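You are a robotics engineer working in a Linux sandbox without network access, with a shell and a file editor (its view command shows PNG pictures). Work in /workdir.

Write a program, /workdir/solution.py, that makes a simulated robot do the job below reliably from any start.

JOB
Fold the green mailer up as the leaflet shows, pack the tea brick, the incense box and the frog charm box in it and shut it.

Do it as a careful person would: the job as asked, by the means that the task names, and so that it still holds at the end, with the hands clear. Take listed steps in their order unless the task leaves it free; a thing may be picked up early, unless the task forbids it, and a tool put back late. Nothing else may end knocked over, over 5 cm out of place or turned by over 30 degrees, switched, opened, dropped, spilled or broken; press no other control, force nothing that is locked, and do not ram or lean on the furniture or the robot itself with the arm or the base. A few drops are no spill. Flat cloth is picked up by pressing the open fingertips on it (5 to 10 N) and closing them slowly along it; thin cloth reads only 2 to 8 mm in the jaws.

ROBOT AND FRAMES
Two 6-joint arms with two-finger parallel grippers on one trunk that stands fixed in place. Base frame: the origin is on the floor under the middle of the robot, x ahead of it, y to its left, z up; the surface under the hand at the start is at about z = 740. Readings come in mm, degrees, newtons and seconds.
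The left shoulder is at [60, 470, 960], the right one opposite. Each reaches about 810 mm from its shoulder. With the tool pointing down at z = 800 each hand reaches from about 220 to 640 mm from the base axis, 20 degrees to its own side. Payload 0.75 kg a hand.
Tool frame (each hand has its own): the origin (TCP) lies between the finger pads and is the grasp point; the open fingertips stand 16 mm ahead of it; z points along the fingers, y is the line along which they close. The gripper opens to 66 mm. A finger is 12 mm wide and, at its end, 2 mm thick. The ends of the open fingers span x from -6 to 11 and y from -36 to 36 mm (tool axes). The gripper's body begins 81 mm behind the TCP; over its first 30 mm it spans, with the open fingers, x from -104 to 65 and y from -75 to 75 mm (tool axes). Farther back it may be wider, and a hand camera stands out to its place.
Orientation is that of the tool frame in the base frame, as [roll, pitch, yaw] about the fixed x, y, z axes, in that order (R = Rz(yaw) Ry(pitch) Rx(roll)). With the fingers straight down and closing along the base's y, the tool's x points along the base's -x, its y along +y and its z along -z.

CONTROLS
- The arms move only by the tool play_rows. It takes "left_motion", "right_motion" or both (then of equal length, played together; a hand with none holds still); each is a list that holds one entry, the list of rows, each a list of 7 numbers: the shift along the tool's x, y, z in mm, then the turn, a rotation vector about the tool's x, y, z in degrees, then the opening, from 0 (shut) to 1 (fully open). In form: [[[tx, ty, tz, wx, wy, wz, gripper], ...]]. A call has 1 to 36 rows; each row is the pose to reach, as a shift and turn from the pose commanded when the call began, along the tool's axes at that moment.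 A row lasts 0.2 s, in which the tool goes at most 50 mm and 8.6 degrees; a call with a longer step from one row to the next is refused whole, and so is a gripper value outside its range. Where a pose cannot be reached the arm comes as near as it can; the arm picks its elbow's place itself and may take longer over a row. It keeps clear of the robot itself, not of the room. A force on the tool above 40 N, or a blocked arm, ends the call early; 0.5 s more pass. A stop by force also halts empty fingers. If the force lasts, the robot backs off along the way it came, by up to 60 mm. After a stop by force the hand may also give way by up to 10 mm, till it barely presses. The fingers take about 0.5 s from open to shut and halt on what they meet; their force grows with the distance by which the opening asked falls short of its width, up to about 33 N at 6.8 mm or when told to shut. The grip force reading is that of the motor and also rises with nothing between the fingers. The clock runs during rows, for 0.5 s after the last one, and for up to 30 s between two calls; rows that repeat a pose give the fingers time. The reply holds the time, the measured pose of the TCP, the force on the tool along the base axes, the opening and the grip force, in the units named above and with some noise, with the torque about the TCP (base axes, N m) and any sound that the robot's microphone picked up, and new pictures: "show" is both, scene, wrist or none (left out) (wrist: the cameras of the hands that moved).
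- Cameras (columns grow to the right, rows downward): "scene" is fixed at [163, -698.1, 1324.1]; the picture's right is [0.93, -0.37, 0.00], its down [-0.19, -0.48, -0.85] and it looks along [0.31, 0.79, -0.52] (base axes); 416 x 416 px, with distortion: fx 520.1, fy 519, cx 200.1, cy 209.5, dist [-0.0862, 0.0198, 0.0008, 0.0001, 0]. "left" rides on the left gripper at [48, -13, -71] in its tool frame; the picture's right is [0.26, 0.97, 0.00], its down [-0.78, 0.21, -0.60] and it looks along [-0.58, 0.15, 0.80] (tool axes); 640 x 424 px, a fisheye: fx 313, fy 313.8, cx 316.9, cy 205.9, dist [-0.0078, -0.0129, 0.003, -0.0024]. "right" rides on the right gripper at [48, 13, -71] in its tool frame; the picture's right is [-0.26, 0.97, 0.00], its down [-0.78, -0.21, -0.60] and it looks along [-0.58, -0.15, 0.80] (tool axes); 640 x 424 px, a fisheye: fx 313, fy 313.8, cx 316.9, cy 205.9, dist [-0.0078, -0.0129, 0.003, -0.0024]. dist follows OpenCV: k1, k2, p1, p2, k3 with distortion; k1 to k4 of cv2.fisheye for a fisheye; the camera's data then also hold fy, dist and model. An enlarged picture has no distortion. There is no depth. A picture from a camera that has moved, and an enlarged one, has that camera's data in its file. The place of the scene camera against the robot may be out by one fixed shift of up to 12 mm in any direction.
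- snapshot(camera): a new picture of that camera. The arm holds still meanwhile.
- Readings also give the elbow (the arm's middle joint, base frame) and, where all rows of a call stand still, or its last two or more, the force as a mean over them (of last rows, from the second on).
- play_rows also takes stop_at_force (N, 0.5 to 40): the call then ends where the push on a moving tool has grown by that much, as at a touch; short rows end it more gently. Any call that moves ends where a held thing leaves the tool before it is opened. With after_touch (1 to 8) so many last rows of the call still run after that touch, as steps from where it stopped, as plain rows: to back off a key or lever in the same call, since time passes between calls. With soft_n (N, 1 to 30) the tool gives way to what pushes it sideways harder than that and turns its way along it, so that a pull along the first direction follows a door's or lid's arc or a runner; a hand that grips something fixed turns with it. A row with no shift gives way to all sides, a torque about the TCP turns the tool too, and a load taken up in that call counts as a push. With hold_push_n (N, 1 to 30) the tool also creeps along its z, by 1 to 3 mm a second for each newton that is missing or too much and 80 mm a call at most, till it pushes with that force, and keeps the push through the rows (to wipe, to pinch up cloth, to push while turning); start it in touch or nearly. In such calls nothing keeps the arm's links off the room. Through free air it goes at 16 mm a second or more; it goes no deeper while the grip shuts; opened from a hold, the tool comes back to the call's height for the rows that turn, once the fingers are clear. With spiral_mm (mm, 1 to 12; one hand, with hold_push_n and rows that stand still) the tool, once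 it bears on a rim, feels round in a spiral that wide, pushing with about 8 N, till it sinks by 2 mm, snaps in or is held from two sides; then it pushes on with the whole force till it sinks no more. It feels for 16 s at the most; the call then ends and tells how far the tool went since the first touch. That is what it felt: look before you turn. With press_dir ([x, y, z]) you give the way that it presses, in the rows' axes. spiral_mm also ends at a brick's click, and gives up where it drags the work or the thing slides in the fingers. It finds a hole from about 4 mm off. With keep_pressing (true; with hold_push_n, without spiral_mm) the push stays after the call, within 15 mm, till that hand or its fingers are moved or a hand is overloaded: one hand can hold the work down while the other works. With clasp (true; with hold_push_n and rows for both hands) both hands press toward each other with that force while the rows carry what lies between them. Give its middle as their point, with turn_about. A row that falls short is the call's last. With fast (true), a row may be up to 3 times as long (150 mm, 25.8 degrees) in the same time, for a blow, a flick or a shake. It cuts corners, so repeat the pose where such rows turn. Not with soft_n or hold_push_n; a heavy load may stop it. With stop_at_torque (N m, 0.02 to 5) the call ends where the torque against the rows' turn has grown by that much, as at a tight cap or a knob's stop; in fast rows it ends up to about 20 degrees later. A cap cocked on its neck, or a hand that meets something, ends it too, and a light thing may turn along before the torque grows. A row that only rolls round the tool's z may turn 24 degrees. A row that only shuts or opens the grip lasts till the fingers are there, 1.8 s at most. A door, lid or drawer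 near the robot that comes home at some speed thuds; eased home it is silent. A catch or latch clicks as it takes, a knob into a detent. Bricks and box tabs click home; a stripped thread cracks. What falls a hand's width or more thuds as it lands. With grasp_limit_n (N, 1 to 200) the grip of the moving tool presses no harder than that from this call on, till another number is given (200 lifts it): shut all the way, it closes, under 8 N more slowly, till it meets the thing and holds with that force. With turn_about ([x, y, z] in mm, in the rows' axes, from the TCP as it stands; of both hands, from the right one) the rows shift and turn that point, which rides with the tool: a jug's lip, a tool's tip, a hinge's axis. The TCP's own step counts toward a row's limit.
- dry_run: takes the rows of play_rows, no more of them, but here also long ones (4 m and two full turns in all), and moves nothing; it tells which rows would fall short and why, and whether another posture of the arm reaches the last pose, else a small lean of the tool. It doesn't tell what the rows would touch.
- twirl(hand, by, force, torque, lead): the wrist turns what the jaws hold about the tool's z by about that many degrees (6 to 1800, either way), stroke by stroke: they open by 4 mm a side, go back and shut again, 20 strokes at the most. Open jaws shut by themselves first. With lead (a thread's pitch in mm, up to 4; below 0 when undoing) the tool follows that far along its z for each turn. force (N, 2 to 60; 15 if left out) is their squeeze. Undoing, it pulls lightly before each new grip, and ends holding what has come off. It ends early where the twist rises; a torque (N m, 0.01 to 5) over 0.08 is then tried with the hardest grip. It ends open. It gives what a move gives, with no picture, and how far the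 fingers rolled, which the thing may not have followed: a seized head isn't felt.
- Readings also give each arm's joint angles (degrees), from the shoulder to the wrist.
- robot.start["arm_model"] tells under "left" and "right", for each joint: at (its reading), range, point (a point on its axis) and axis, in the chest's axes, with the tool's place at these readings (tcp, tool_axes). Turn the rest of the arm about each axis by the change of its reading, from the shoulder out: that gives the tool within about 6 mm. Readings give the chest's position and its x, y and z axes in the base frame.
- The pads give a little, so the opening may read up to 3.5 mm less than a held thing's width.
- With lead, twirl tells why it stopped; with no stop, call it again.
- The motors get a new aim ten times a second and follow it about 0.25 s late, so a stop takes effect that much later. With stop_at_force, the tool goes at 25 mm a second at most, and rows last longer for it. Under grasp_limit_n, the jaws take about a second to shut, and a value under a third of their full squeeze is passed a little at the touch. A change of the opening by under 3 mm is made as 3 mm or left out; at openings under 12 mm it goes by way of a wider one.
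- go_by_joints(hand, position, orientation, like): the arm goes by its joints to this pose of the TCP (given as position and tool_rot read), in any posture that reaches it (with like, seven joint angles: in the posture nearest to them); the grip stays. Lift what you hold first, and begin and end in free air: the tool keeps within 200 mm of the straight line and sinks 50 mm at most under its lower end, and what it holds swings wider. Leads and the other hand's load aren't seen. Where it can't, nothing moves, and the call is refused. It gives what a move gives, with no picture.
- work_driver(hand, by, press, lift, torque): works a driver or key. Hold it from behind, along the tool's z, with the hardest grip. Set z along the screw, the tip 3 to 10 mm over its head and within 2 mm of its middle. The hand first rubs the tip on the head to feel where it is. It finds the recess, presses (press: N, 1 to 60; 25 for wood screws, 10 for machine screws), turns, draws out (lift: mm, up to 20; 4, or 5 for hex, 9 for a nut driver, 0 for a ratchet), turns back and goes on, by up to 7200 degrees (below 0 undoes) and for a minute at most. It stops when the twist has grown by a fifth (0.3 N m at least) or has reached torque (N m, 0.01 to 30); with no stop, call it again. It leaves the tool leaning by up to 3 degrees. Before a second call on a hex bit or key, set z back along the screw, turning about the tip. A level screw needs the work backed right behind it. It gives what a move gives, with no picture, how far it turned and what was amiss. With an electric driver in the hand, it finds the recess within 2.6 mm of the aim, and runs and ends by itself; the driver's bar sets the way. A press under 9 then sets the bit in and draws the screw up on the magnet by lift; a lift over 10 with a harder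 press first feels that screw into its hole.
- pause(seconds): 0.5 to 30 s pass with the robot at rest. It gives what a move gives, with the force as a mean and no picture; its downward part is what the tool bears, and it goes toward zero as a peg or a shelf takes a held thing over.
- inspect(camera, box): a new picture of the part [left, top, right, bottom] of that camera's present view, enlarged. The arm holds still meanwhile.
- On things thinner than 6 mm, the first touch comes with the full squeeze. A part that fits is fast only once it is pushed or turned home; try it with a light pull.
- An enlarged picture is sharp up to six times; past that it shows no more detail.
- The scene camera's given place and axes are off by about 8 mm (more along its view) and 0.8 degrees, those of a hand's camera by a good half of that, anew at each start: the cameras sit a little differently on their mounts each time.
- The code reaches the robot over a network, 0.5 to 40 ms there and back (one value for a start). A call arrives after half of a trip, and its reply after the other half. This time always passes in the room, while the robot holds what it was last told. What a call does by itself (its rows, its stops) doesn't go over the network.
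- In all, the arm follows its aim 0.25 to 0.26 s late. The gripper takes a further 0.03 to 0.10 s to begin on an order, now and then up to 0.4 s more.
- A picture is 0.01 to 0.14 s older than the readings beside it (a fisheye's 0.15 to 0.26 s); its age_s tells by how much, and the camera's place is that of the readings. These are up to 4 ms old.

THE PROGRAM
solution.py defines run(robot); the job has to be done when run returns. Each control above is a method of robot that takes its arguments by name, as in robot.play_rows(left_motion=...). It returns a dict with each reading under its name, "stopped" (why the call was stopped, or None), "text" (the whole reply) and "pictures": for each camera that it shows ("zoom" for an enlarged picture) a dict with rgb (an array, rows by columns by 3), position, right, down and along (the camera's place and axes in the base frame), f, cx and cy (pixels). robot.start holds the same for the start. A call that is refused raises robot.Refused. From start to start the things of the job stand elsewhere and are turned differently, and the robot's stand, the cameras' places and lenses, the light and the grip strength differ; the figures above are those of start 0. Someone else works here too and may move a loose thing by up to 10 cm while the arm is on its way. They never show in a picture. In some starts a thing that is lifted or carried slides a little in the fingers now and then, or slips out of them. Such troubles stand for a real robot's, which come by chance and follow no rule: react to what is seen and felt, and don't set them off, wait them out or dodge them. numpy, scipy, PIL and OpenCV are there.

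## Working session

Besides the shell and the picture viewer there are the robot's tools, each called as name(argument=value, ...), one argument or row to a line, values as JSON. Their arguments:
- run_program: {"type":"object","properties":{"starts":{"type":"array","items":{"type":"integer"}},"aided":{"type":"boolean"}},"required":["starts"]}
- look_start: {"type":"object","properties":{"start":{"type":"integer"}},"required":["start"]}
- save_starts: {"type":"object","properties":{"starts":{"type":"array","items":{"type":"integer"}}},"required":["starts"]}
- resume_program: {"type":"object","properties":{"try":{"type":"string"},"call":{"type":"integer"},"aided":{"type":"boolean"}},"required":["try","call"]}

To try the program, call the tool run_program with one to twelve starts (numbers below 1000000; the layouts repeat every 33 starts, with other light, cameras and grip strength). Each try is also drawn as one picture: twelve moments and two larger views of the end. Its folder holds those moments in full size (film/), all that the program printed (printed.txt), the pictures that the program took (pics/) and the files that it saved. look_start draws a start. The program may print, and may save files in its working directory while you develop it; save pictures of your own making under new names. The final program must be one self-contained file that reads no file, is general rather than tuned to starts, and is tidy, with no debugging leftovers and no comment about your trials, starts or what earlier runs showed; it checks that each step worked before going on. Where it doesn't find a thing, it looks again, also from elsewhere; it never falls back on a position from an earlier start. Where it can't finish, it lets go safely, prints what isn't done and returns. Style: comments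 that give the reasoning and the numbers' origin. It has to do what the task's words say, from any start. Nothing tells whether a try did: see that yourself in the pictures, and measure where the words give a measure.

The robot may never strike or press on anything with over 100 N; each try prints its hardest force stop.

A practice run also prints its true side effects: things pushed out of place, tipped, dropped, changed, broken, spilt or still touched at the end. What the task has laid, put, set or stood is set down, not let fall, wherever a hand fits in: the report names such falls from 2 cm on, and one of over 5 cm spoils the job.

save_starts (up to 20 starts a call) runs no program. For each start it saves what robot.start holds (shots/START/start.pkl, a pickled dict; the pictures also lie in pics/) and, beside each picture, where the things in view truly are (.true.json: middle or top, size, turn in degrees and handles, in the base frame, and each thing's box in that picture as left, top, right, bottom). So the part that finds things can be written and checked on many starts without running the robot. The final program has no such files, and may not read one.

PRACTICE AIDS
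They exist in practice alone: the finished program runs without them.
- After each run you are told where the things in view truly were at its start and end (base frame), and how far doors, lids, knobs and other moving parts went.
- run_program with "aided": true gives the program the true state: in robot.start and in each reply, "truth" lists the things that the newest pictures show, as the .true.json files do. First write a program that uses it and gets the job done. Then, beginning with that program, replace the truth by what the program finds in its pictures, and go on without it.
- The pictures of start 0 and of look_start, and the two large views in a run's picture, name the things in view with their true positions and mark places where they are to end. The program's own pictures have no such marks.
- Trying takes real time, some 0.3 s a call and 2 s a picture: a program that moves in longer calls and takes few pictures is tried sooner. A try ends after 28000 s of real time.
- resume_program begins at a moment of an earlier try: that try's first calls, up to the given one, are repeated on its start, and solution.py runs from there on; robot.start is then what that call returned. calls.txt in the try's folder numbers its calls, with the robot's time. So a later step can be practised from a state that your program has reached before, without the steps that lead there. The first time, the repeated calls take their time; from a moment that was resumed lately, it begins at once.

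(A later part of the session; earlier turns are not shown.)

```bash
cd /workdir/src; python3 - <<'E'
import re
def sub(f,a,b):
    s=open(f).read(); assert s.count(a)==1,(f,a,s.count(a)); open(f,'w').write(s.replace(a,b))
sub('g_fold.py',"""        self.peek('loaded')
        lever = norm(rise(first + 60))
        angles = first + np.cumsum(np.minimum(np.arange(60) / 2, 4)) * 57.3 / lever  # a gentle start, then 4 mm a row
        self.go(arm, *(start.moved(rise(a), push=push(a)) for a in [*angles[angles < top], top]))
""","""        self.peek('loaded')
        lever = norm(rise(first + 60))
        angles = first + np.cumsum(np.minimum(np.arange(60) / 2, 4)) * 57.3 / lever  # a gentle start, then 4 mm a row
        # As the finger ceases to bear on the table, the soft arm falls back and loses half of its push. So that is
        # done first, and the jaws are tightened anew.
        self.go(arm, *(start.moved(push=-force * UP - preload * way) for force in (7, 4, 2, 0, -1, -2)))
        self.peek('eased')
        self.go(arm, self.aim(arm), grasp_limit_n=.7 * preload)
        self.peek('tight')
        self.go(arm, *(start.moved(rise(a), push=push(a)) for a in [*angles[angles < top], top]))
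""")
sub('g_fold.py',"return min((angle - first) / 4, preload / 5) * flap.along(angle + 90) - preload * flap.along(.6 * angle)","return 2 * flap.along(angle + 90) - preload * flap.along(.6 * angle)")
E
cat > te.py <<'E'
def trial(b):
    b.achieve('lifting the front wall', (lambda n: b.scoop(FRONT_FLAP, 50, [(22, 35)], 12 + 1.5 * n), b.bent_by(12, 'front')), tries=4)
    print(''.join(l.split('| m')[0]+' '.join(re.findall(r'front=\S+',l))+'\n' for l in open('trace.txt') if ' at ' in l))
E
cd ..; for r in 135_start412 122_start105 122_start108 108_start55 119_start92 109_start33 122_start99 110_start56; do echo $r $(grep -m1 -A5 "# lifting the front" runs/$r/trace.txt | grep -m1 -i "look" | cut -c1-40); done
```

```text
135_start412 107 look 1 0 mis 0 d -0.1 0.6 -0.4
122_start105 150 look 1 0 mis 0 d 0.5 1.3 0.4
122_start108 116 look 1 0 mis 0 d -0.0 -0.5 -0.5
108_start55 155 look 1 0 mis 0 d -0.2 -0.7 0.1
119_start92 116 look 1 0 mis 0 d 1.6 0.0 -0.5
109_start33 129 look 1 0 mis 0 d 0.4 0.3 0.2
122_start99 121 look 1 0 mis 0 d 0.8 0.4 0.5
110_start56 138 look 1 0 mis 0 d 0.3 -0.9 0.0
```

```bash
cd /workdir/src; ST="135_start412@107 122_start108@116 119_start92@116" ./mk.sh te.py
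```

```text
135_start412@107 107
122_start108@116 116
119_start92@116 116
```

resume_program(
  try="134_start412",
  call=107,
  aided=true,
)

```text
start 412: the program ran to its end; ended at 332 s after 15 calls; force stops 0; side effects: post box is still touched; picture: runs/140_start412/film.png
truly, at the start (base frame, mm): green mailer middle [330.0, -129.0, 741.0], turned -86.0 degrees; tea brick middle [437.0, 205.0, 748.0], turned -101.0 degrees; green mailer inside top [334.0, -129.0, 743.0], turned -86.0 degrees; incense box middle [341.0, -417.0, 748.0], turned -5.0 degrees; frog charm box middle [468.0, -385.0, 748.0], turned -30.0 degrees; green mailer left outer wall middle [321.0, -8.0, 741.0], turned to -0.0 degrees (shut 90.0, open 0.0); green mailer left front ear middle [240.0, -29.0, 741.0], turned to -0.0 degrees (shut 90.0, open 0.0); green mailer left wall top middle [318.0, 29.0, 741.0], turned to -0.0 degrees (shut 90.0, open 0.0); green mailer left inner wall middle [315.0, 65.0, 741.0], turned to -0.0 degrees (shut 90.0, open 0.0); green mailer left back ear middle [404.0, -16.0, 741.0], turned to 0.0 degrees (shut 90.0, open 0.0); green mailer front wall middle [247.0, -136.0, 741.0], turned to 0.0 degrees (shut 90.0, open 0.0); green mailer back wall middle [414.0, -123.0, 741.0], turned to -0.0 degrees (shut 90.0, open 0.0); green mailer left lid wing middle [488.0, -15.0, 741.0], turned to 0.0 degrees (shut 90.0, open 0.0); green mailer right inner wall middle [345.0, -323.0, 741.0], turned to -0.0 degrees (shut 90.0, open 0.0); green mailer right wall top middle [342.0, -288.0, 741.0], turned to -0.0 degrees (shut 90.0, open 0.0); green mailer right front ear middle [256.0, -242.0, 741.0], turned to -0.0 degrees (shut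 90.0, open 0.0)
truly, at the end (base frame, mm): green mailer middle [351.0, -15.0, 741.0], turned -47.0 degrees; tea brick middle [288.0, 288.0, 748.0], turned -90.0 degrees; green mailer inside top [354.0, -12.0, 743.0], turned -47.0 degrees; incense box middle [341.0, -417.0, 748.0], turned -5.0 degrees; frog charm box middle [468.0, -385.0, 748.0], turned -30.0 degrees; green mailer back wall middle [412.0, 43.0, 742.0], turned to 0.0 degrees (shut 90.0, open 0.0); green mailer right back ear middle [484.0, -36.0, 742.0], turned to 0.1 degrees (shut 90.0, open 0.0); green mailer right outer wall middle [435.0, -103.0, 742.0], turned to 0.0 degrees (shut 90.0, open 0.0); green mailer front wall middle [293.0, -70.0, 757.0], turned to 27.5 degrees (shut 90.0, open 0.0); green mailer right front ear middle [367.0, -147.0, 756.0], turned to 0.0 degrees (shut 90.0, open 0.0); green mailer right wall top middle [460.0, -130.0, 742.0], turned to 0.5 degrees (shut 90.0, open 0.0); green mailer lid middle [472.0, 100.0, 742.0], turned to -0.0 degrees (shut 90.0, open 0.0); green mailer left back ear middle [337.0, 120.0, 742.0], turned to 0.0 degrees (shut 90.0, open 0.0); green mailer left outer wall middle [267.0, 74.0, 742.0], turned to 0.1 degrees (shut 90.0, open 0.0); green mailer right lid wing middle [541.0, 26.0, 742.0], turned to 0.0 degrees (shut 90.0, open 0.0); green mailer left front ear middle [220.0, 9.0, 756.0], turned to 0.0 degrees (shut 90.0, open 0.0)
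truly, parts that move: green mailer left outer wall turns from 90 (shut) to 0 (open) degrees: -0 at the start, -0 to 0.1 on the way, 0.1 at the end; green mailer left front ear turns from 90 (shut) to 0 (open) degrees: -0 at the start, -0 to -0 on the way, 0 at the end; green mailer left wall top turns from 90 (shut) to 0 (open) degrees: -0 at the start, -0 to 0.3 on the way, 0.3 at the end; green mailer left inner wall turns from 90 (shut) to 0 (open) degrees: -0 at the start, -0 to 0.1 on the way, 0.1 at the end; green mailer left back ear turns from 90 (shut) to 0 (open) degrees: 0 at the start, 0 to 0 on the way, 0 at the end; green mailer front wall turns from 90 (shut) to 0 (open) degrees: 0 at the start, 0 to 62.4 on the way, 27.5 at the end; green mailer back wall turns from 90 (shut) to 0 (open) degrees: -0 at the start, -0 to -0 on the way, 0 at the end; green mailer left lid wing turns from 90 (shut) to 0 (open) degrees: 0 at the start, 0 to 0 on the way, 0 at the end
115    loaded at -97 45 3 miss -4.1 -0.3 -0.4 F -18 1 9 gap 38.5 | oF 7 3 20 
116    eased at -95 46 3 miss -2.5 0.2 -0.4 F -17 -1 -1 gap 38.5 | oF 8 2 21 
117    tight at -95 46 3 miss -2.3 0.3 -0.2 F -18 2 -1 gap 38.5 | oF 9 1 21 
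118    up at -64 46 62 miss 4.5 0.2 7.6 F -12 1 14 gap 29.6 | oF 8 3 21 front=62

END 122 332.2
```

resume_program(
  try="122_start108",
  call=116,
  aided=true,
)

```text
start 108: the program ran to its end; ended at 354 s after 16 calls; force stops 0; side effects: post box is still touched; picture: runs/141_start108/film.png
truly, at the start (base frame, mm): green mailer middle [341.0, -35.0, 741.0], turned -89.0 degrees; tea brick middle [485.0, 315.0, 748.0], turned 140.0 degrees; green mailer inside top [345.0, -35.0, 743.0], turned -89.0 degrees; incense box middle [612.0, -179.0, 748.0], turned 156.0 degrees; frog charm box middle [458.0, -210.0, 748.0], turned -148.0 degrees; green mailer left outer wall middle [338.0, 87.0, 741.0], turned to -0.0 degrees (shut 90.0, open 0.0); green mailer left wall top middle [337.0, 124.0, 741.0], turned to -0.0 degrees (shut 90.0, open 0.0); green mailer left inner wall middle [336.0, 160.0, 741.0], turned to -0.0 degrees (shut 90.0, open 0.0); green mailer left back ear middle [421.0, 74.0, 741.0], turned to 0.0 degrees (shut 90.0, open 0.0); green mailer left front ear middle [256.0, 70.0, 741.0], turned to -0.0 degrees (shut 90.0, open 0.0); green mailer back wall middle [425.0, -33.0, 741.0], turned to -0.0 degrees (shut 90.0, open 0.0); green mailer front wall middle [257.0, -37.0, 741.0], turned to -0.0 degrees (shut 90.0, open 0.0); green mailer left lid wing middle [504.0, 71.0, 741.0], turned to 0.0 degrees (shut 90.0, open 0.0); green mailer right wall top middle [345.0, -194.0, 741.0], turned to -0.0 degrees (shut 90.0, open 0.0); green mailer right inner wall middle [346.0, -230.0, 741.0], turned to -0.0 degrees (shut 90.0, open 0.0); green mailer right outer wall middle [344.0, -157.0, 741.0], turned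 to -0.0 degrees (shut 90.0, open 0.0)
truly, at the end (base frame, mm): green mailer middle [360.0, -10.0, 741.0], turned -46.0 degrees; tea brick middle [296.0, 319.0, 748.0], turned 91.0 degrees; green mailer inside top [363.0, -7.0, 743.0], turned -46.0 degrees; incense box middle [612.0, -179.0, 748.0], turned 156.0 degrees; frog charm box middle [514.0, -260.0, 748.0], turned -135.0 degrees; green mailer back wall middle [421.0, 48.0, 742.0], turned to 0.0 degrees (shut 90.0, open 0.0); green mailer right back ear middle [493.0, -31.0, 742.0], turned to 0.0 degrees (shut 90.0, open 0.0); green mailer right outer wall middle [444.0, -99.0, 742.0], turned to 0.0 degrees (shut 90.0, open 0.0); green mailer front wall middle [302.0, -65.0, 757.0], turned to 28.5 degrees (shut 90.0, open 0.0); green mailer lid middle [480.0, 105.0, 742.0], turned to -0.0 degrees (shut 90.0, open 0.0); green mailer right front ear middle [377.0, -142.0, 757.0], turned to 0.0 degrees (shut 90.0, open 0.0); green mailer right wall top middle [469.0, -125.0, 742.0], turned to 0.2 degrees (shut 90.0, open 0.0); green mailer left back ear middle [346.0, 124.0, 742.0], turned to 0.0 degrees (shut 90.0, open 0.0); green mailer left outer wall middle [276.0, 78.0, 742.0], turned to 0.1 degrees (shut 90.0, open 0.0); green mailer right lid wing middle [550.0, 31.0, 742.0], turned to 0.0 degrees (shut 90.0, open 0.0); green mailer left front ear middle [229.0, 13.0, 757.0], turned to 0.0 degrees (shut 90.0, open 0.0)
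truly, parts that move: green mailer left outer wall turns from 90 (shut) to 0 (open) degrees: -0 at the start, -0 to 0.1 on the way, 0.1 at the end; green mailer left wall top turns from 90 (shut) to 0 (open) degrees: -0 at the start, -0 to 0.2 on the way, 0.2 at the end; green mailer left inner wall turns from 90 (shut) to 0 (open) degrees: -0 at the start, -0 to -0 on the way, -0 at the end; green mailer left back ear turns from 90 (shut) to 0 (open) degrees: 0 at the start, 0 to 0 on the way, 0 at the end; green mailer left front ear turns from 90 (shut) to 0 (open) degrees: -0 at the start, -0 to -0 on the way, 0 at the end; green mailer back wall turns from 90 (shut) to 0 (open) degrees: -0 at the start, -0 to -0 on the way, 0 at the end; green mailer front wall turns from 90 (shut) to 0 (open) degrees: -0 at the start, -0 to 64.2 on the way, 28.5 at the end; green mailer left lid wing turns from 90 (shut) to 0 (open) degrees: 0 at the start, 0 to 0 on the way, 0 at the end
125    loaded at -96 45 3 miss -3.2 0.1 -0.3 F -18 1 14 gap 38.1 | oF 7 5 25 
126    eased at -96 45 3 miss -2.8 0.1 -0.1 F -16 -1 0 gap 36.9 | oF 7 3 26 
127    tight at -96 45 3 miss -2.7 0.2 -0.1 F -17 -1 0 gap 37.0 | oF 9 2 25 
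128    up at -64 45 63 miss 5.1 0.1 8.4 F -12 1 14 gap 27.4 | oF 8 3 25 front=64

END 132 354.0
```

resume_program(
  try="119_start92",
  call=116,
  aided=true,
)

```text
start 92: the program ran to its end; ended at 406 s after 31 calls; force stops 0; side effects: post box is still touched; picture: runs/142_start92/film.png
truly, at the start (base frame, mm): green mailer middle [270.0, -117.0, 741.0], turned -104.0 degrees; tea brick middle [521.0, 165.0, 748.0], turned -107.0 degrees; green mailer inside top [274.0, -118.0, 743.0], turned -104.0 degrees; incense box middle [504.0, -309.0, 748.0], turned 30.0 degrees; frog charm box middle [329.0, -368.0, 748.0], turned 126.0 degrees; green mailer left outer wall middle [298.0, 1.0, 741.0], turned to -0.0 degrees (shut 90.0, open 0.0); green mailer left wall top middle [307.0, 37.0, 741.0], turned to -0.0 degrees (shut 90.0, open 0.0); green mailer left front ear middle [214.0, 6.0, 741.0], turned to -0.0 degrees (shut 90.0, open 0.0); green mailer left back ear middle [375.0, -33.0, 741.0], turned to 0.0 degrees (shut 90.0, open 0.0); green mailer left inner wall middle [315.0, 72.0, 741.0], turned to -0.0 degrees (shut 90.0, open 0.0); green mailer front wall middle [188.0, -98.0, 741.0], turned to 0.0 degrees (shut 90.0, open 0.0); green mailer back wall middle [351.0, -137.0, 741.0], turned to -0.0 degrees (shut 90.0, open 0.0); green mailer left lid wing middle [455.0, -57.0, 741.0], turned to 0.0 degrees (shut 90.0, open 0.0); green mailer lid middle [431.0, -156.0, 741.0], turned to -0.0 degrees (shut 90.0, open 0.0); green mailer right outer wall middle [241.0, -236.0, 741.0], turned to -0.0 degrees (shut 90.0, open 0.0); green mailer right front ear middle [164.0, -202.0, 741.0], turned to -0.0 degrees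 (shut 90.0, open 0.0)
truly, at the end (base frame, mm): green mailer middle [351.0, -12.0, 741.0], turned -47.0 degrees; tea brick middle [290.0, 289.0, 748.0], turned 89.0 degrees; green mailer inside top [354.0, -10.0, 743.0], turned -47.0 degrees; incense box middle [504.0, -309.0, 748.0], turned 30.0 degrees; frog charm box middle [569.0, -242.0, 748.0], turned 89.0 degrees; green mailer back wall middle [412.0, 45.0, 742.0], turned to 0.0 degrees (shut 90.0, open 0.0); green mailer right back ear middle [484.0, -34.0, 742.0], turned to 0.0 degrees (shut 90.0, open 0.0); green mailer right outer wall middle [434.0, -101.0, 742.0], turned to 0.1 degrees (shut 90.0, open 0.0); green mailer front wall middle [293.0, -66.0, 759.0], turned to 31.0 degrees (shut 90.0, open 0.0); green mailer right front ear middle [367.0, -144.0, 758.0], turned to 0.0 degrees (shut 90.0, open 0.0); green mailer right wall top middle [459.0, -128.0, 742.0], turned to 0.2 degrees (shut 90.0, open 0.0); green mailer lid middle [472.0, 101.0, 742.0], turned to -0.0 degrees (shut 90.0, open 0.0); green mailer left back ear middle [338.0, 122.0, 742.0], turned to 0.0 degrees (shut 90.0, open 0.0); green mailer left outer wall middle [268.0, 77.0, 742.0], turned to 0.1 degrees (shut 90.0, open 0.0); green mailer right lid wing middle [541.0, 27.0, 742.0], turned to 0.0 degrees (shut 90.0, open 0.0); green mailer left front ear middle [221.0, 13.0, 758.0], turned to 0.0 degrees (shut 90.0, open 0.0)
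truly, parts that move: green mailer left outer wall turns from 90 (shut) to 0 (open) degrees: -0 at the start, -0 to 0.1 on the way, 0.1 at the end; green mailer left wall top turns from 90 (shut) to 0 (open) degrees: -0 at the start, -0 to 0.2 on the way, 0.2 at the end; green mailer left front ear turns from 90 (shut) to 0 (open) degrees: -0 at the start, -0 to -0 on the way, 0 at the end; green mailer left back ear turns from 90 (shut) to 0 (open) degrees: 0 at the start, 0 to 0 on the way, 0 at the end; green mailer left inner wall turns from 90 (shut) to 0 (open) degrees: -0 at the start, -0 to -0 on the way, 0 at the end; green mailer front wall turns from 90 (shut) to 0 (open) degrees: 0 at the start, 0 to 68.3 on the way, 31 at the end; green mailer back wall turns from 90 (shut) to 0 (open) degrees: -0 at the start, -0 to -0 on the way, 0 at the end; green mailer left lid wing turns from 90 (shut) to 0 (open) degrees: 0 at the start, 0 to 0 on the way, 0 at the end
125    loaded at -90 46 5 miss 1.6 1.1 -0.1 F -10 0 6 gap 51.5 | oF 8 5 22 
126    eased at -90 46 6 miss 0.9 0.9 0.5 F -14 1 -2 gap 50.4 | oF 7 3 22 
127    tight at -91 46 5 miss 0.4 1.0 0.4 F -10 1 -1 gap 48.8 | oF 8 4 22 
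128    up at -59 48 59 miss 8.2 3.3 2.5 F -2 1 -1 gap 15.9 | oF 7 2 22 front=8
140    loaded at -95 45 3 miss -2.3 0.8 -0.3 F -15 0 12 gap 36.1 | oF 8 -1 20 
141    eased at -93 45 4 miss -0.3 0.4 0.5 F -18 2 0 gap 37.3 | oF 9 -3 20 
142    tight at -93 45 4 miss -0.2 0.4 0.7 F -18 2 1 gap 37.3 | oF 8 -4 21 
143    up at -62 47 46 miss 6.9 2.0 0.4 F -4 0 -1 gap 11.3 | oF 9 -3 24 front=68

END 147 406.0
```

```bash
cd /workdir/src; python3 - <<'E'
import re
def sub(f,a,b):
    s=open(f).read(); assert s.count(a)==1,(f,a,s.count(a)); open(f,'w').write(s.replace(a,b))
sub('g_fold.py',"""        lever = norm(rise(first + 60))
        angles = first + np.cumsum(np.minimum(np.arange(60) / 2, 4)) * 57.3 / lever  # a gentle start, then 4 mm a row
        # As the finger ceases to bear on the table, the soft arm falls back and loses half of its push. So that is
        # done first, and the jaws are tightened anew.
        self.go(arm, *(start.moved(push=-force * UP - preload * way) for force in (7, 4, 2, 0, -1, -2)))
        self.peek('eased')
        self.go(arm, self.aim(arm), grasp_limit_n=.7 * preload)
        self.peek('tight')
""","""        # As the finger ceases to bear on the table, the soft arm falls back and loses up to half of its push, and the
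        # jaws are slow to follow. So that is done first, and they are tightened anew for the crease's 5 N.
        self.go(arm, *(start.moved(push=-force * UP - preload * way) for force in (7, 4, 2, 0, -1, -2)))
        self.go(arm, self.aim(arm), grasp_limit_n=min(.7 * preload, 12))
        self.peek('tight')
        lever = norm(rise(first + 60))
        angles = first + np.cumsum(np.minimum(np.arange(60) / 2, 4)) * 57.3 / lever  # a gentle start, then 4 mm a row
""")
sub('g_fold.py',"""            rise = through(self.on_top_fold, (side - 5, top, 14, 26, 0, 0), (65, 3, 16, 26, 0, 0),
                           (90, 3, 18, 0, 2, 70))
""","""            for lean in (26, 20, 14):  # more lean gets under the card better, but stretches the wrist
                rise = through(self.on_top_fold, (side - 5, top, 14, lean, 0, 0), (65, 3, 16, lean, 0, 0),
                               (90, 3, 18, 0, 2, 70))
                if self.rehearse(self.own, rise + through(self.on_top_fold, *iron))[0] > 16:
                    break
""")
sub('g_fold.py',"""        return ([rise[0].moved(vec(0, 42, 75)), rise[0].moved(42 * Y), *rise],
""","""        beside = rise[0].moved(42 * Y, axes=rise[0].axes @ rz(-12))  # out here the wrist is nearest to its stop
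        return ([beside.moved(75 * UP), beside, *rise],
""")
sub('b_arm.py',"""    def command(self, q, heading):""","""    def outreach(self, q):
        \"\"\"How far the wrist is ahead of the upright axis that the arm turns about.\"\"\"
        return self.upper * sin(q[1] + self.kink) + self.fore * sin(q[1] + q[2])

    def command(self, q, heading):""")
sub('e_move.py',"""        straightest = min(arm.kink + 15, arm.goal[2])  # the elbow stays bent, or at least is stretched no further
""","""        # Rows cannot be followed with the elbow stretched or the wrist over the shoulder, so neither is neared.
        straightest, nearest = min(arm.kink + 15, arm.goal[2]), min(100, *map(arm.outreach, ends)) - 1
""")
sub('e_move.py',"""                if arm.margin(q) < 1 or q[2] < straightest or self.room(arm, q, grip, cloud) < need:
""","""                if (arm.margin(q) < 1 or q[2] < straightest or arm.outreach(q) < nearest
                        or self.room(arm, q, grip, cloud) < need):
""")
sub('e_move.py',"""    def swing(self, arm, q, grip):
        \"\"\"Goes to the joints q through free air.\"\"\"
        if np.allclose(arm.goal, q) and arm.grip == grip:
            return
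        way, jump = self.route(arm, q, (arm.grip, grip)), False
""","""    def swing(self, arm, q, grip):
        \"\"\"Goes to the joints q through free air. If the arm falls short, a new way is sought from there.\"\"\"
        for tries_left in (2, 1, 0):
            try:
                if not (np.allclose(arm.goal, q) and arm.grip == grip):
                    self.follow(arm, self.route(arm, q, (arm.grip, grip)), grip)
                return
            except FellShort as short:
                if not tries_left or short.was_holding:
                    raise

    def follow(self, arm, way, grip):
        jump = False
""")
E
grep -n "class Trouble" -A3 *.py; grep -n "arm.load\|\.load = " *.py | head -20
```

```text
a_math.py:23:class Trouble(Exception):
a_math.py-24-    """A step did not work; the text says what is amiss."""
a_math.py-25-
a_math.py-26-
b_arm.py:82:        self.load = None  # the item that it carries
e_move.py:182:                    arm.grip = 0 if arm.load else arm.gap / 66
i_pack.py:120:        arm.load = item
i_pack.py:133:        item, pose = arm.load, self.aim(arm).moved(grip=min((arm.gap + spare) / 66, 1))
i_pack.py:134:        arm.load, heading = None, atan2(*(self.frame @ pose.axes[:, 1])[1::-1]) - 90
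j_plan.py:7:                if arm.load and arm.gap > 20:
j_plan.py:9:                arm.load = None
k_look.py:15:        free = [arm for arm in self.arms.values() if not (arm.push.any() or arm.load)]
```

```bash
cd /workdir/src; python3 - <<'E'
import re
def sub(f,a,b):
    s=open(f).read(); assert s.count(a)==1,(f,a,s.count(a)); open(f,'w').write(s.replace(a,b))
sub('e_move.py',"""    def swing(self, arm, q, grip):
        \"\"\"Goes to the joints q through free air. If the arm falls short, a new way is sought from there.\"\"\"
        for tries_left in (2, 1, 0):
            try:
                if not (np.allclose(arm.goal, q) and arm.grip == grip):
                    self.follow(arm, self.route(arm, q, (arm.grip, grip)), grip)
                return
            except FellShort as short:
                if not tries_left or short.was_holding:
                    raise

    def follow(self, arm, way, grip):
        jump = False
""","""    def swing(self, arm, q, grip):
        \"\"\"Goes to the joints q through free air.\"\"\"
        if np.allclose(arm.goal, q) and arm.grip == grip:
            return
        way, jump = self.route(arm, q, (arm.grip, grip)), False
""")
sub('j_plan.py',"""    def achieve(self, what,""","""    def insist(self, action):
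        \"\"\"For looking and backing off, whose moves may go wrong too: the hands back off and it is done once more.\"\"\"
        try:
            action()
        except Trouble as trouble:
            self.report_trouble(trouble)
            print(f'A setback: {trouble}.')
            self.recover()
            action()

    def achieve(self, what,""")
sub('j_plan.py',"""            if not on_items:
                self.locate()
""","""            if not on_items:
                self.insist(self.locate)
""")
sub('j_plan.py',"""                self.recover()
                if on_items:
                    self.locate()
                    self.find_items()
""","""                self.insist(self.recover)
                if on_items:
                    self.insist(self.locate)
                    self.insist(self.find_items)
""")
sub('j_plan.py',"""            self.place_blank(*slant)
            self.find_items()
""","""            self.place_blank(*slant)
            self.insist(self.find_items)
""")
sub('j_plan.py',"""            self.mark(f'side{side}')
        self.hands_off()
""","""            self.mark(f'side{side}')
        self.insist(self.hands_off)
""")
sub('j_plan.py',"""        self.locate()
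        self.keep_in_place(2.2)
        self.find_items()
""","""        self.insist(self.locate)
        self.keep_in_place(2.2)
        self.insist(self.find_items)
""")
sub('s_run.py',"""('finding the mailer', job.survey)""","""('finding the mailer', lambda: job.insist(job.survey))""")
sub('s_run.py',"""('finding the three boxes', job.find_items)""","""('finding the three boxes', lambda: job.insist(job.find_items))""")
E
cat > tf.py <<'E'
def trial(b):
    if b.fold('back')<5:
        b.face(b.lid_side())
        on_lid, on_side = [(160, -10), (150, -10), (140, -10), (140, -45), (126, -10)], [(0, -145), (0, -152)]
        b.achieve('raising the back wall', (lambda n: b.scoop(TUCK_FLAP, 50, on_lid, 10 + 3 * n), b.bent_by(12, 'tuck')),
                     (lambda _: b.lift_by(TUCK_FLAP, 'back', 0, 120, [on_lid, on_side], -12), b.bent_by(40, 'back')))
    else:
        b.face(-1)
        middle = Flap(SIDE_CREASES[1:], ('inner', 1), (-10, INNER_END))
        b.achieve('raising the side walls and rolling them in',
                         (lambda n: b.scoop(INNER_FLAP, 66, [(12, 10), (6, 0), (6, -20), (0, -20)], 10 + 2 * n), b.bent_by(15, *SIDE_CREASES[1:])),
                         (lambda _: b.lift_by(middle, ('side', 1), 7, 70, [BASE_POINTS] * 2, 0), b.bent_by(18, ('side', 1))),
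                         (lambda n: b.roll_side(n == 3), lambda: ('side', b.side) not in b.creases))
E
ST="135_start412@front1 135_start73019@side1" ./mk.sh tf.py; cat ../runs/135_start412/marks.txt | head -4
```

```text
cal 54
make_room 100
front1 143
back 195135_start412@front1 143
135_start73019@side1 459
```

resume_program(
  try="135_start412",
  call=143,
  aided=true,
)

```text
start 412: the program ran to its end; ended at 565 s after 61 calls; force stops 0; side effects: post box right side is still touched; picture: runs/143_start412/film.png
truly, at the start (base frame, mm): green mailer middle [330.0, -129.0, 741.0], turned -86.0 degrees; tea brick middle [437.0, 205.0, 748.0], turned -101.0 degrees; green mailer inside top [334.0, -129.0, 743.0], turned -86.0 degrees; incense box middle [341.0, -417.0, 748.0], turned -5.0 degrees; frog charm box middle [468.0, -385.0, 748.0], turned -30.0 degrees; green mailer left outer wall middle [321.0, -8.0, 741.0], turned to -0.0 degrees (shut 90.0, open 0.0); green mailer left front ear middle [240.0, -29.0, 741.0], turned to -0.0 degrees (shut 90.0, open 0.0); green mailer left wall top middle [318.0, 29.0, 741.0], turned to -0.0 degrees (shut 90.0, open 0.0); green mailer left inner wall middle [315.0, 65.0, 741.0], turned to -0.0 degrees (shut 90.0, open 0.0); green mailer left back ear middle [404.0, -16.0, 741.0], turned to 0.0 degrees (shut 90.0, open 0.0); green mailer front wall middle [247.0, -136.0, 741.0], turned to 0.0 degrees (shut 90.0, open 0.0); green mailer back wall middle [414.0, -123.0, 741.0], turned to -0.0 degrees (shut 90.0, open 0.0); green mailer left lid wing middle [488.0, -15.0, 741.0], turned to 0.0 degrees (shut 90.0, open 0.0); green mailer right inner wall middle [345.0, -323.0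, 741.0], turned to -0.0 degrees (shut 90.0, open 0.0); green mailer right wall top middle [342.0, -288.0, 741.0], turned to -0.0 degrees (shut 90.0, open 0.0); green mailer right front ear middle [256.0, -242.0, 741.0], turned to -0.0 degrees (shut 90.0, open 0.0)
truly, at the end (base frame, mm): green mailer middle [353.0, -12.0, 741.0], turned -45.0 degrees; tea brick middle [288.0, 287.0, 748.0], turned -90.0 degrees; green mailer inside top [356.0, -9.0, 743.0], turned -45.0 degrees; incense box middle [341.0, -417.0, 748.0], turned -5.0 degrees; frog charm box middle [468.0, -385.0, 748.0], turned -30.0 degrees; green mailer right wall top middle [466.0, -123.0, 742.0], turned to 1.3 degrees (shut 90.0, open 0.0); green mailer right outer wall middle [440.0, -97.0, 741.0], turned to -0.0 degrees (shut 90.0, open 0.0); green mailer right inner wall middle [492.0, -148.0, 742.0], turned to 0.3 degrees (shut 90.0, open 0.0); green mailer right front ear middle [375.0, -142.0, 759.0], turned to 0.0 degrees (shut 90.0, open 0.0); green mailer right back ear middle [478.0, -37.0, 767.0], turned to 0.2 degrees (shut 90.0, open 0.0); green mailer right lid wing middle [508.0, 1.0, 835.0], turned to 0.1 degrees (shut 90.0, open 0.0); green mailer left lid wing middle [363.0, 144.0, 835.0], turned to 0.1 degrees (shut 90.0, open 0.0); green mailer front wall middle [298.0, -67.0, 760.0], turned to 33.0 degrees (shut 90.0, open 0.0); green mailer back wall middle [402.0, 39.0, 769.0], turned to 53.8 degrees (shut 90.0, open 0.0); green mailer tuck flap middle [466.0, 103.0, 902.0], turned to 7.6 degrees (shut 90.0, open 0.0); green mailer lid middle [436.0, 73.0, 836.0], turned to 1.0 degrees (shut 90.0, open 0.0)
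truly, parts that move: green mailer left outer wall turns from 90 (shut) to 0 (open) degrees: -0 at the start, -0 to 0.2 on the way, 0.2 at the end; green mailer left front ear turns from 90 (shut) to 0 (open) degrees: -0 at the start, -0 to -0 on the way, 0 at the end; green mailer left wall top turns from 90 (shut) to 0 (open) degrees: -0 at the start, -0 to 0.4 on the way, 0.3 at the end; green mailer left inner wall turns from 90 (shut) to 0 (open) degrees: -0 at the start, -0 to 0.1 on the way, 0.1 at the end; green mailer left back ear turns from 90 (shut) to 0 (open) degrees: 0 at the start, 0 to 0.1 on the way, 0.1 at the end; green mailer front wall turns from 90 (shut) to 0 (open) degrees: 0 at the start, 0 to 72.6 on the way, 33 at the end; green mailer back wall turns from 90 (shut) to 0 (open) degrees: -0 at the start, -0 to 114.4 on the way, 53.8 at the end; green mailer left lid wing turns from 90 (shut) to 0 (open) degrees: 0 at the start, 0 to 0.1 on the way, 0.1 at the end
END 204 565.3
```

resume_program(
  try="135_start73019",
  call=459,
  aided=true,
)

```text
start 73019: the program ran to its end; ended at 1654 s after 101 calls; force stops 0; side effects: none; picture: runs/144_start73019/film.png
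truly, at the start (base frame, mm): green mailer middle [365.0, 118.0, 741.0], turned -81.0 degrees; tea brick middle [466.0, 354.0, 748.0], turned -22.0 degrees; green mailer inside top [369.0, 118.0, 743.0], turned -81.0 degrees; incense box middle [575.0, -132.0, 748.0], turned 123.0 degrees; frog charm box middle [525.0, -41.0, 748.0], turned -141.0 degrees; green mailer right inner wall middle [394.0, -75.0, 741.0], turned to -0.0 degrees (shut 90.0, open 0.0); green mailer right wall top middle [389.0, -39.0, 741.0], turned to -0.0 degrees (shut 90.0, open 0.0); green mailer right outer wall middle [383.0, -3.0, 741.0], turned to -0.0 degrees (shut 90.0, open 0.0); green mailer right front ear middle [299.0, -1.0, 741.0], turned to -0.0 degrees (shut 90.0, open 0.0); green mailer left lid wing middle [514.0, 243.0, 741.0], turned to 0.0 degrees (shut 90.0, open 0.0); green mailer left back ear middle [430.0, 236.0, 741.0], turned to 0.0 degrees (shut 90.0, open 0.0); green mailer left inner wall middle [335.0, 310.0, 741.0], turned to -0.0 degrees (shut 90.0, open 0.0); green mailer right back ear middle [463.0, 24.0, 741.0], turned to 0.0 degrees (shut 90.0, open 0.0); green mailer left wall top middle [341.0, 275.0, 741.0], turned to -0.0 degrees (shut 90.0, open 0.0); green mailer left outer wall middle [346.0, 238.0, 741.0], turned to -0.0 degrees (shut 90.0, open 0.0); green mailer front wall middle [282.0, 105.0, 741.0], turned to 0.0 degrees (shut 90.0, open 0.0)
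truly, at the end (base frame, mm): green mailer middle [393.0, -3.0, 741.0], turned -90.0 degrees; tea brick middle [289.0, 333.0, 748.0], turned -91.0 degrees; green mailer inside top [397.0, -3.0, 743.0], turned -90.0 degrees; incense box middle [527.0, -244.0, 748.0], turned 44.0 degrees; frog charm box middle [286.0, -215.0, 748.0], turned -93.0 degrees; green mailer left lid wing middle [444.0, 99.0, 857.0], turned to 0.0 degrees (shut 90.0, open 0.0); green mailer right lid wing middle [445.0, -104.0, 857.0], turned to 1.3 degrees (shut 90.0, open 0.0); green mailer left wall top middle [392.0, 82.0, 808.0], turned to 92.0 degrees (shut 90.0, open 0.0); green mailer right wall top middle [394.0, -88.0, 809.0], turned to 88.3 degrees (shut 90.0, open 0.0); green mailer left outer wall middle [392.0, 86.0, 775.0], turned to 89.6 degrees (shut 90.0, open 0.0); green mailer tuck flap middle [442.0, -2.0, 936.0], turned to 6.2 degrees (shut 90.0, open 0.0); green mailer left front ear middle [364.0, 82.0, 774.0], turned to 89.4 degrees (shut 90.0, open 0.0); green mailer left inner wall middle [393.0, 79.0, 776.0], turned to 87.4 degrees (shut 90.0, open 0.0); green mailer left back ear middle [421.0, 83.0, 774.0], turned to 89.4 degrees (shut 90.0, open 0.0); green mailer right outer wall middle [394.0, -91.0, 775.0], turned to 89.6 degrees (shut 90.0, open 0.0); green mailer right front ear middle [365.0, -88.0, 774.0], turned to 89.4 degrees (shut 90.0, open 0.0)
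truly, parts that move: green mailer right inner wall turns from 90 (shut) to 0 (open) degrees: -0 at the start, -0.1 to 110 on the way, 91.1 at the end; green mailer right wall top turns from 90 (shut) to 0 (open) degrees: -0 at the start, -0.3 to 107.4 on the way, 88.3 at the end; green mailer right outer wall turns from 90 (shut) to 0 (open) degrees: -0 at the start, -0.1 to 90.4 on the way, 89.6 at the end; green mailer right front ear turns from 90 (shut) to 0 (open) degrees: -0 at the start, -28.2 to 168 on the way, 89.4 at the end; green mailer left lid wing turns from 90 (shut) to 0 (open) degrees: 0 at the start, 0 to 0.1 on the way, 0 at the end; green mailer left back ear turns from 90 (shut) to 0 (open) degrees: 0 at the start, -31.9 to 170.2 on the way, 89.4 at the end; green mailer left inner wall turns from 90 (shut) to 0 (open) degrees: -0 at the start, -0 to 111.5 on the way, 87.4 at the end; green mailer right back ear turns from 90 (shut) to 0 (open) degrees: 0 at the start, -31.9 to 168.3 on the way, 89.4 at the end
END 560 1653.5
```

```bash
cd /workdir; cut -c1-170 runs/143_start412/trace.txt; cut -c1-170 runs/144_start73019/trace.txt; echo OLD; awk '$1>459 && $1<500' runs/135_start73019/trace.txt | grep " up at\|pinched\|pulled\|# " | cut -c1-170
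```

```text
144 look 1 0 mis 0 d 0.3 0.3 -0.1
144 # raising the back wall 1 stage 0 [0, 0] m 354 -13 44 
144      choose (90, 12) 29.6
147      pin [150. -10.   3.] [ 0.7 -0.  -0.7] 50.0
152      press [ 8.  1. 26.]
153 look 1 0 mis 0 d 0.3 1.1 -0.3
157      press [ 2. -3.  6.]
160    loaded at 256 22 5 miss 3.7 1.3 -0.9 F 13 -0 8 gap 42.9 | oF -5 -0 29 | m 353.0 -12.0 44.4 0.0 
162    tight at 256 22 5 miss 3.4 1.3 -0.4 F 12 3 -1 gap 43.3 | oF -8 -0 31 | m 353.0 -12.0 44.4 0.0 
163    up at 205 24 37 miss -24.6 3.5 -16.7 F -0 -2 -3 gap 20.0 | oF -6 -0 29 | m 353.0 -12.6 44.8 0.0 tuck=11
167 look 1 0 mis 0 d 0.6 1.5 -0.4 tuck=10
167 # raising the back wall 1 stage 0 [1, 0] m 357 -10 45 
167      choose (90, 12) 29.6
171      press [ 1. -2.  7.]
174    loaded at 254 20 5 miss 2.8 1.1 -0.6 F 14 3 4 gap 40.0 | oF -8 0 32 | m 353.0 -12.8 44.6 0.0 
176    tight at 254 20 6 miss 2.7 0.6 0.7 F 15 3 1 gap 40.0 | oF -5 0 28 | m 353.0 -12.8 44.6 0.0 
177    up at 210 24 23 miss -20.4 4.8 -20.3 F 7 -4 -7 gap 20.4 | oF -6 1 30 | m 353.0 -12.8 44.6 0.0 tuck=83
181 look 1 0 mis 0 d 0.5 1.2 -0.2 tuck=37
181 # raising the back wall 1 stage 1 [2, 0] m 357 -11 45 tuck=39
181      choose (-90, 12) 29.6
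183      pin [140. -10.   3.] [ 0.6  0.3 -0.7] 50.0
187      press [-0. -1. 21.]
188 look 1 0 mis 0 d 0.2 1.1 -0.1
190    cam at 206 20 43 miss 4.8 -0.3 0.3 F 4 -4 -0 gap 46.2 | oF -4 -2 24 | m 355.0 -9.8 44.9 0.0 tuck=76
191    pinched at 224 20 40 miss 0.2 0.5 0.6 F 1 -2 -1 gap 1.9 | oF -3 -0 25 | m 355.0 -9.8 44.9 0.0 tuck=80
193      pin [   0. -145.    3.] [ 0.3  0.5 -0.8] 15.1
198      press [ 3. -1. 24.]
200    pulled at -38 19 184 miss 0.9 -0.5 2.0 F 2 2 -0 gap 1.9 | oF 1 -0 22 | m 353.3 -11.8 45.5 0.0 back=114 lid=6 tuck=-18
204 look 1 0 mis 0 d 0.4 1.4 -0.1 back=54 tuck=8
204 # raising the back wall 1 stage 2 [2, 1] m 357 -9 46 back=54 lid=1 tuck=8
461 look 2 0 mis 0 d 0.9 -0.9 -0.1
461 # raising the side walls and rolling them in -1 stage 0 [0, 0, 0] m 406 -5 -4 
461      choose (90, 0) 32.0
461      pin [6. 0. 3.] [ 0.2 -0.  -1. ] 7.0
466      press [-1. -1. 20.]
467 look 1 0 mis 0 d 1.1 -0.1 -0.0
472      press [ 2. -0.  6.]
475    loaded at 21 206 3 miss -1.3 3.4 -0.6 F -2 14 14 gap 40.7 | oF 2 -3 23 | m 402.4 -9.2 -4.9 0.0 
477    tight at 21 206 3 miss -0.7 3.2 -0.2 F -4 17 -1 gap 37.9 | oF 2 -5 24 | m 402.6 -9.0 -4.8 0.0 
478    up at 16 152 65 miss -5.8 -9.4 -1.9 F 0 -1 -0 gap 0.6 | oF 1 -6 22 | m 402.6 -8.0 -4.3 0.0 I-=29
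483 look 1 0 mis 0 d 1.2 0.2 -0.1 T-=12 I-=15
483 # raising the side walls and rolling them in -1 stage 1 [1, 0, 0] m 407 -3 -4 
483      choose (-90, -12) 29.6
485      pin [  6. -40.   3.] [ 0.2 -0.  -1. ] 6.7
489      press [ 4.  3. 22.]
490 look 1 0 mis 0 d 1.0 0.1 -0.3
492    cam at -9 148 52 miss 0.9 2.7 -0.0 F -2 4 -1 gap 46.1 | oF 1 0 20 | m 402.6 -7.6 -4.1 0.0 S-=8 T-=10 I-=59
493    pinched at -10 166 56 miss -0.1 -2.2 -0.5 F 3 -4 -0 gap 2.2 | oF -1 -0 21 | m 402.4 -7.6 -4.1 0.0 S-=14 I-=56
495      pin [  6. -40.   3.] [ 0.2 -0.  -1. ] 6.8
499      press [ 2.  3. 21.]
500    pulled at -10 115 108 miss -0.3 2.4 -5.5 F -2 2 -8 gap 2.0 | oF -1 0 22 | m 408.8 -10.4 -7.5 0.0 S-=69 T-=-0 I-=21
504 LOOK 1 0 mis 0 d 1.0 -0.2 -0.4 S-=32 T-=20 I-=11 WRONG I-=31-20
504 # raising the side walls and rolling them in -1 stage 2 [1, 1, 0] m 413 -6 -7 S-=40 T-=1 I-=31
504 # sliding the mailer into place -1 stage 0 [0] m 413 -6 -7 
508      choose (90, 0, -25) 18.1
511    front held at -15 202 240 miss -0.0 -0.1 0.5 F 1 -0 -1 gap 63.6 | oF 4 2 2 | m 409.1 -11.1 -8.2 2.0 S-=32
512 look 1 0 mis 0 d 0.1 0.6 -0.0
513    towed at -13 202 240 miss -0.0 -0.2 0.5 F 1 0 -1 gap 63.6 | oF 3 1 1 | m 397.0 -5.3 -0.7 4.0 
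519 LOOK 2 0 mis 0 d 0.6 -0.4 0.0 WRONG T-=1+19 I-=31-19
519 # sliding the mailer into place -1 stage 1 [1] m 397 -0 0 
519      choose (90, 0, -46) 14.0
522    front held at -27 204 241 miss 0.2 0.3 1.5 F 0 -1 -0 gap 63.6 | oF 0 2 10 | m 393.7 -5.1 -0.1 3.0 
523 look 1 0 mis 0 d -0.1 2.0 0.1
528    part at -17 174 108 miss 0.8 -0.4 1.5 F 1 -1 -0 gap 0.0 | oF 1 1 10 | m 392.6 -4.6 -0.3 1.0 front=89 FE-=88 S-=45 T-=57 I-=26
530    part at -11 69 61 miss 0.5 4.1 -0.4 F -2 10 -1 gap 64.0 | oF -1 -6 12 | m 393.4 -3.7 0.3 1.0 FE-=90 S-=90 I-=31
531    part at -18 65 45 miss -0.1 -1.2 1.8 F -3 5 -1 gap 47.0 | oF 1 -2 11 | m 396.1 -0.7 2.7 1.0 T-=84 I-=42
532    part at -7 79 20 miss -2.9 -6.5 9.3 F -6 2 4 gap 17.5 | oF 2 -1 11 | m 396.6 0.1 2.9 0.0 T-=72 I-=100
534 ! ['heard: click']
534    down at -9 83 5 miss -6.8 -2.3 -8.8 F 3 -8 10 gap 9.8 | oF 2 2 12 | m 396.6 -0.3 2.2 0.0 T-=83 I-=98
542 LOOK 1 1 mis 308 d -0.1 -0.0 0.1 S-=89 T-=89 I-=89
547    12 at 1 83 71 miss 1.1 0.5 1.0 F 1 0 6 gap 0.0 | oF 1 1 9 | m 395.6 -1.4 1.7 1.0 back=89 I-=96
548    21 at 1 84 70 miss 1.3 0.7 0.2 F 4 -2 16 gap 0.0 | oF 2 1 10 | m 395.1 -1.7 1.3 0.0 T-=88 I-=92
554 look 1 1 mis 0 d 0.3 0.4 0.1 S-=89 T-=90 I-=90
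560 look 2 0 mis 0 d 0.7 -0.4 0.0
560 # raising the side walls and rolling them in -1 stage 3 [1, 1, 1] m 397 2 1 
OLD
475    up at 18 152 68 miss -4.8 -9.3 2.0 F -3 3 1 gap 9.9 | oF 3 -3 22 | m 402.2 -8.0 -4.5 0.0 I-=38
480 # raising the side walls and rolling them in -1 stage 1 [1, 0, 0] m 407 -4 -4 
490    pinched at -10 167 56 miss -0.2 -1.3 0.1 F -0 -1 0 gap 2.2 | oF 2 3 22 | m 402.4 -8.0 -4.3 0.0 S-=11 I-=62
497    pulled at -9 114 110 miss 1.3 1.5 -2.7 F 1 1 -5 gap 2.0 | oF -1 -1 20 | m 410.8 -10.4 -7.5 0.0 S-=69 T-=-0 I-=23
```

```bash
cd /workdir; python3 - <<'E'
import glob,re,collections
C=collections.Counter()
for f in sorted(glob.glob('/workdir/runs/*/trace.txt')):
    n=int(f.split('/')[-2][:3])
    if not 95<=n<=135: continue
    for l in open(f):
        m=re.match(r'\d+ # (raising the back wall|raising the side walls).* (-?1) stage 1 \[(\d+), 0, 0',l)
        if m: C[m[1],m[3]]+=1
print(C)
E
cd src; python3 - <<'E'
def sub(f,a,b):
    s=open(f).read(); assert s.count(a)==1,(f,a,s.count(a)); open(f,'w').write(s.replace(a,b))
sub('g_fold.py',"""        # As the finger ceases to bear on the table, the soft arm falls back and loses up to half of its push, and the
        # jaws are slow to follow. So that is done first, and they are tightened anew for the crease's 5 N.
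        self.go(arm, *(start.moved(push=-force * UP - preload * way) for force in (7, 4, 2, 0, -1, -2)))
        self.go(arm, self.aim(arm), grasp_limit_n=min(.7 * preload, 12))
        self.peek('tight')
""","""        if firm:
            # As the finger ceases to bear on the table, the soft arm falls back and loses up to half of its push, and
            # the jaws are slow to follow. So that is done first, and they are tightened anew for the crease's 5 N.
            self.go(arm, *(start.moved(push=-force * UP - preload * way) for force in (7, 4, 2, 0, -1, -2)))
            self.go(arm, self.aim(arm), grasp_limit_n=min(.7 * preload, 12))
""")
sub('g_fold.py',"""            return 2 * flap.along(angle + 90) - preload * flap.along(.6 * angle)""",
"""            lift = 2 if firm else min((angle - first) / 4, preload / 5)
            return lift * flap.along(angle + 90) - preload * flap.along(.6 * angle)""")
sub('g_fold.py',"def scoop(self, flap, top, hold, preload):","def scoop(self, flap, top, hold, preload, firm):")
sub('g_fold.py',"""so that friction carries the edge up.\"\"\"""","""so that friction carries the edge up. A firm scoop holds better at
        first, but tends to snap the flap over later.\"\"\"""")
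sub('j_plan.py',"""        self.achieve('lifting the front wall', (lambda n: self.scoop(FRONT_FLAP, 50, [(22, 35)], 12 + 1.5 * n),
""","""        self.achieve('lifting the front wall', (lambda n: self.scoop(FRONT_FLAP, 50, [(22, 35)], 12 + 1.5 * n, True),
""")
sub('j_plan.py',"on_lid, 10 + 3 * n)","on_lid, 10 + 3 * n, n > 1)")
sub('j_plan.py',"""                         (lambda n: self.scoop(INNER_FLAP, 66, [(12, 10), (6, 0), (6, -20), (0, -20)], 10 + 2 * n),
""","""                         (lambda n: self.scoop(INNER_FLAP, 66, on_floor, 10 + 2 * n, n > 1),
""")
sub('j_plan.py',"""        middle = Flap(SIDE_CREASES[1:], ('inner', 1), (-10, INNER_END))
""","""        middle = Flap(SIDE_CREASES[1:], ('inner', 1), (-10, INNER_END))
        on_floor = [(12, 10), (6, 0), (6, -20), (0, -20)]
""")
E
./mk.sh; cd ..; awk 'length>120' solution.py; grep -c "report\|peek" solution.py; cp solution.py dev/solution_145.py; cp -r src dev/src_145; (timeout 100 python3 dev/opening.py 40 | tail -3) & (cd src; V=0 L=16 timeout 200 python3 dry.py t1.py | tail -3); wait; cmp solution.py dev/solution_145.py
```

```text
Counter({('raising the side walls', '1'): 142, ('raising the back wall', '1'): 71, ('raising the back wall', '2'): 2})
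0
114 tested; slowest 0.1 s
layout 16  ok cpu 48 sim 1561 calls 465 0adacd8a
```

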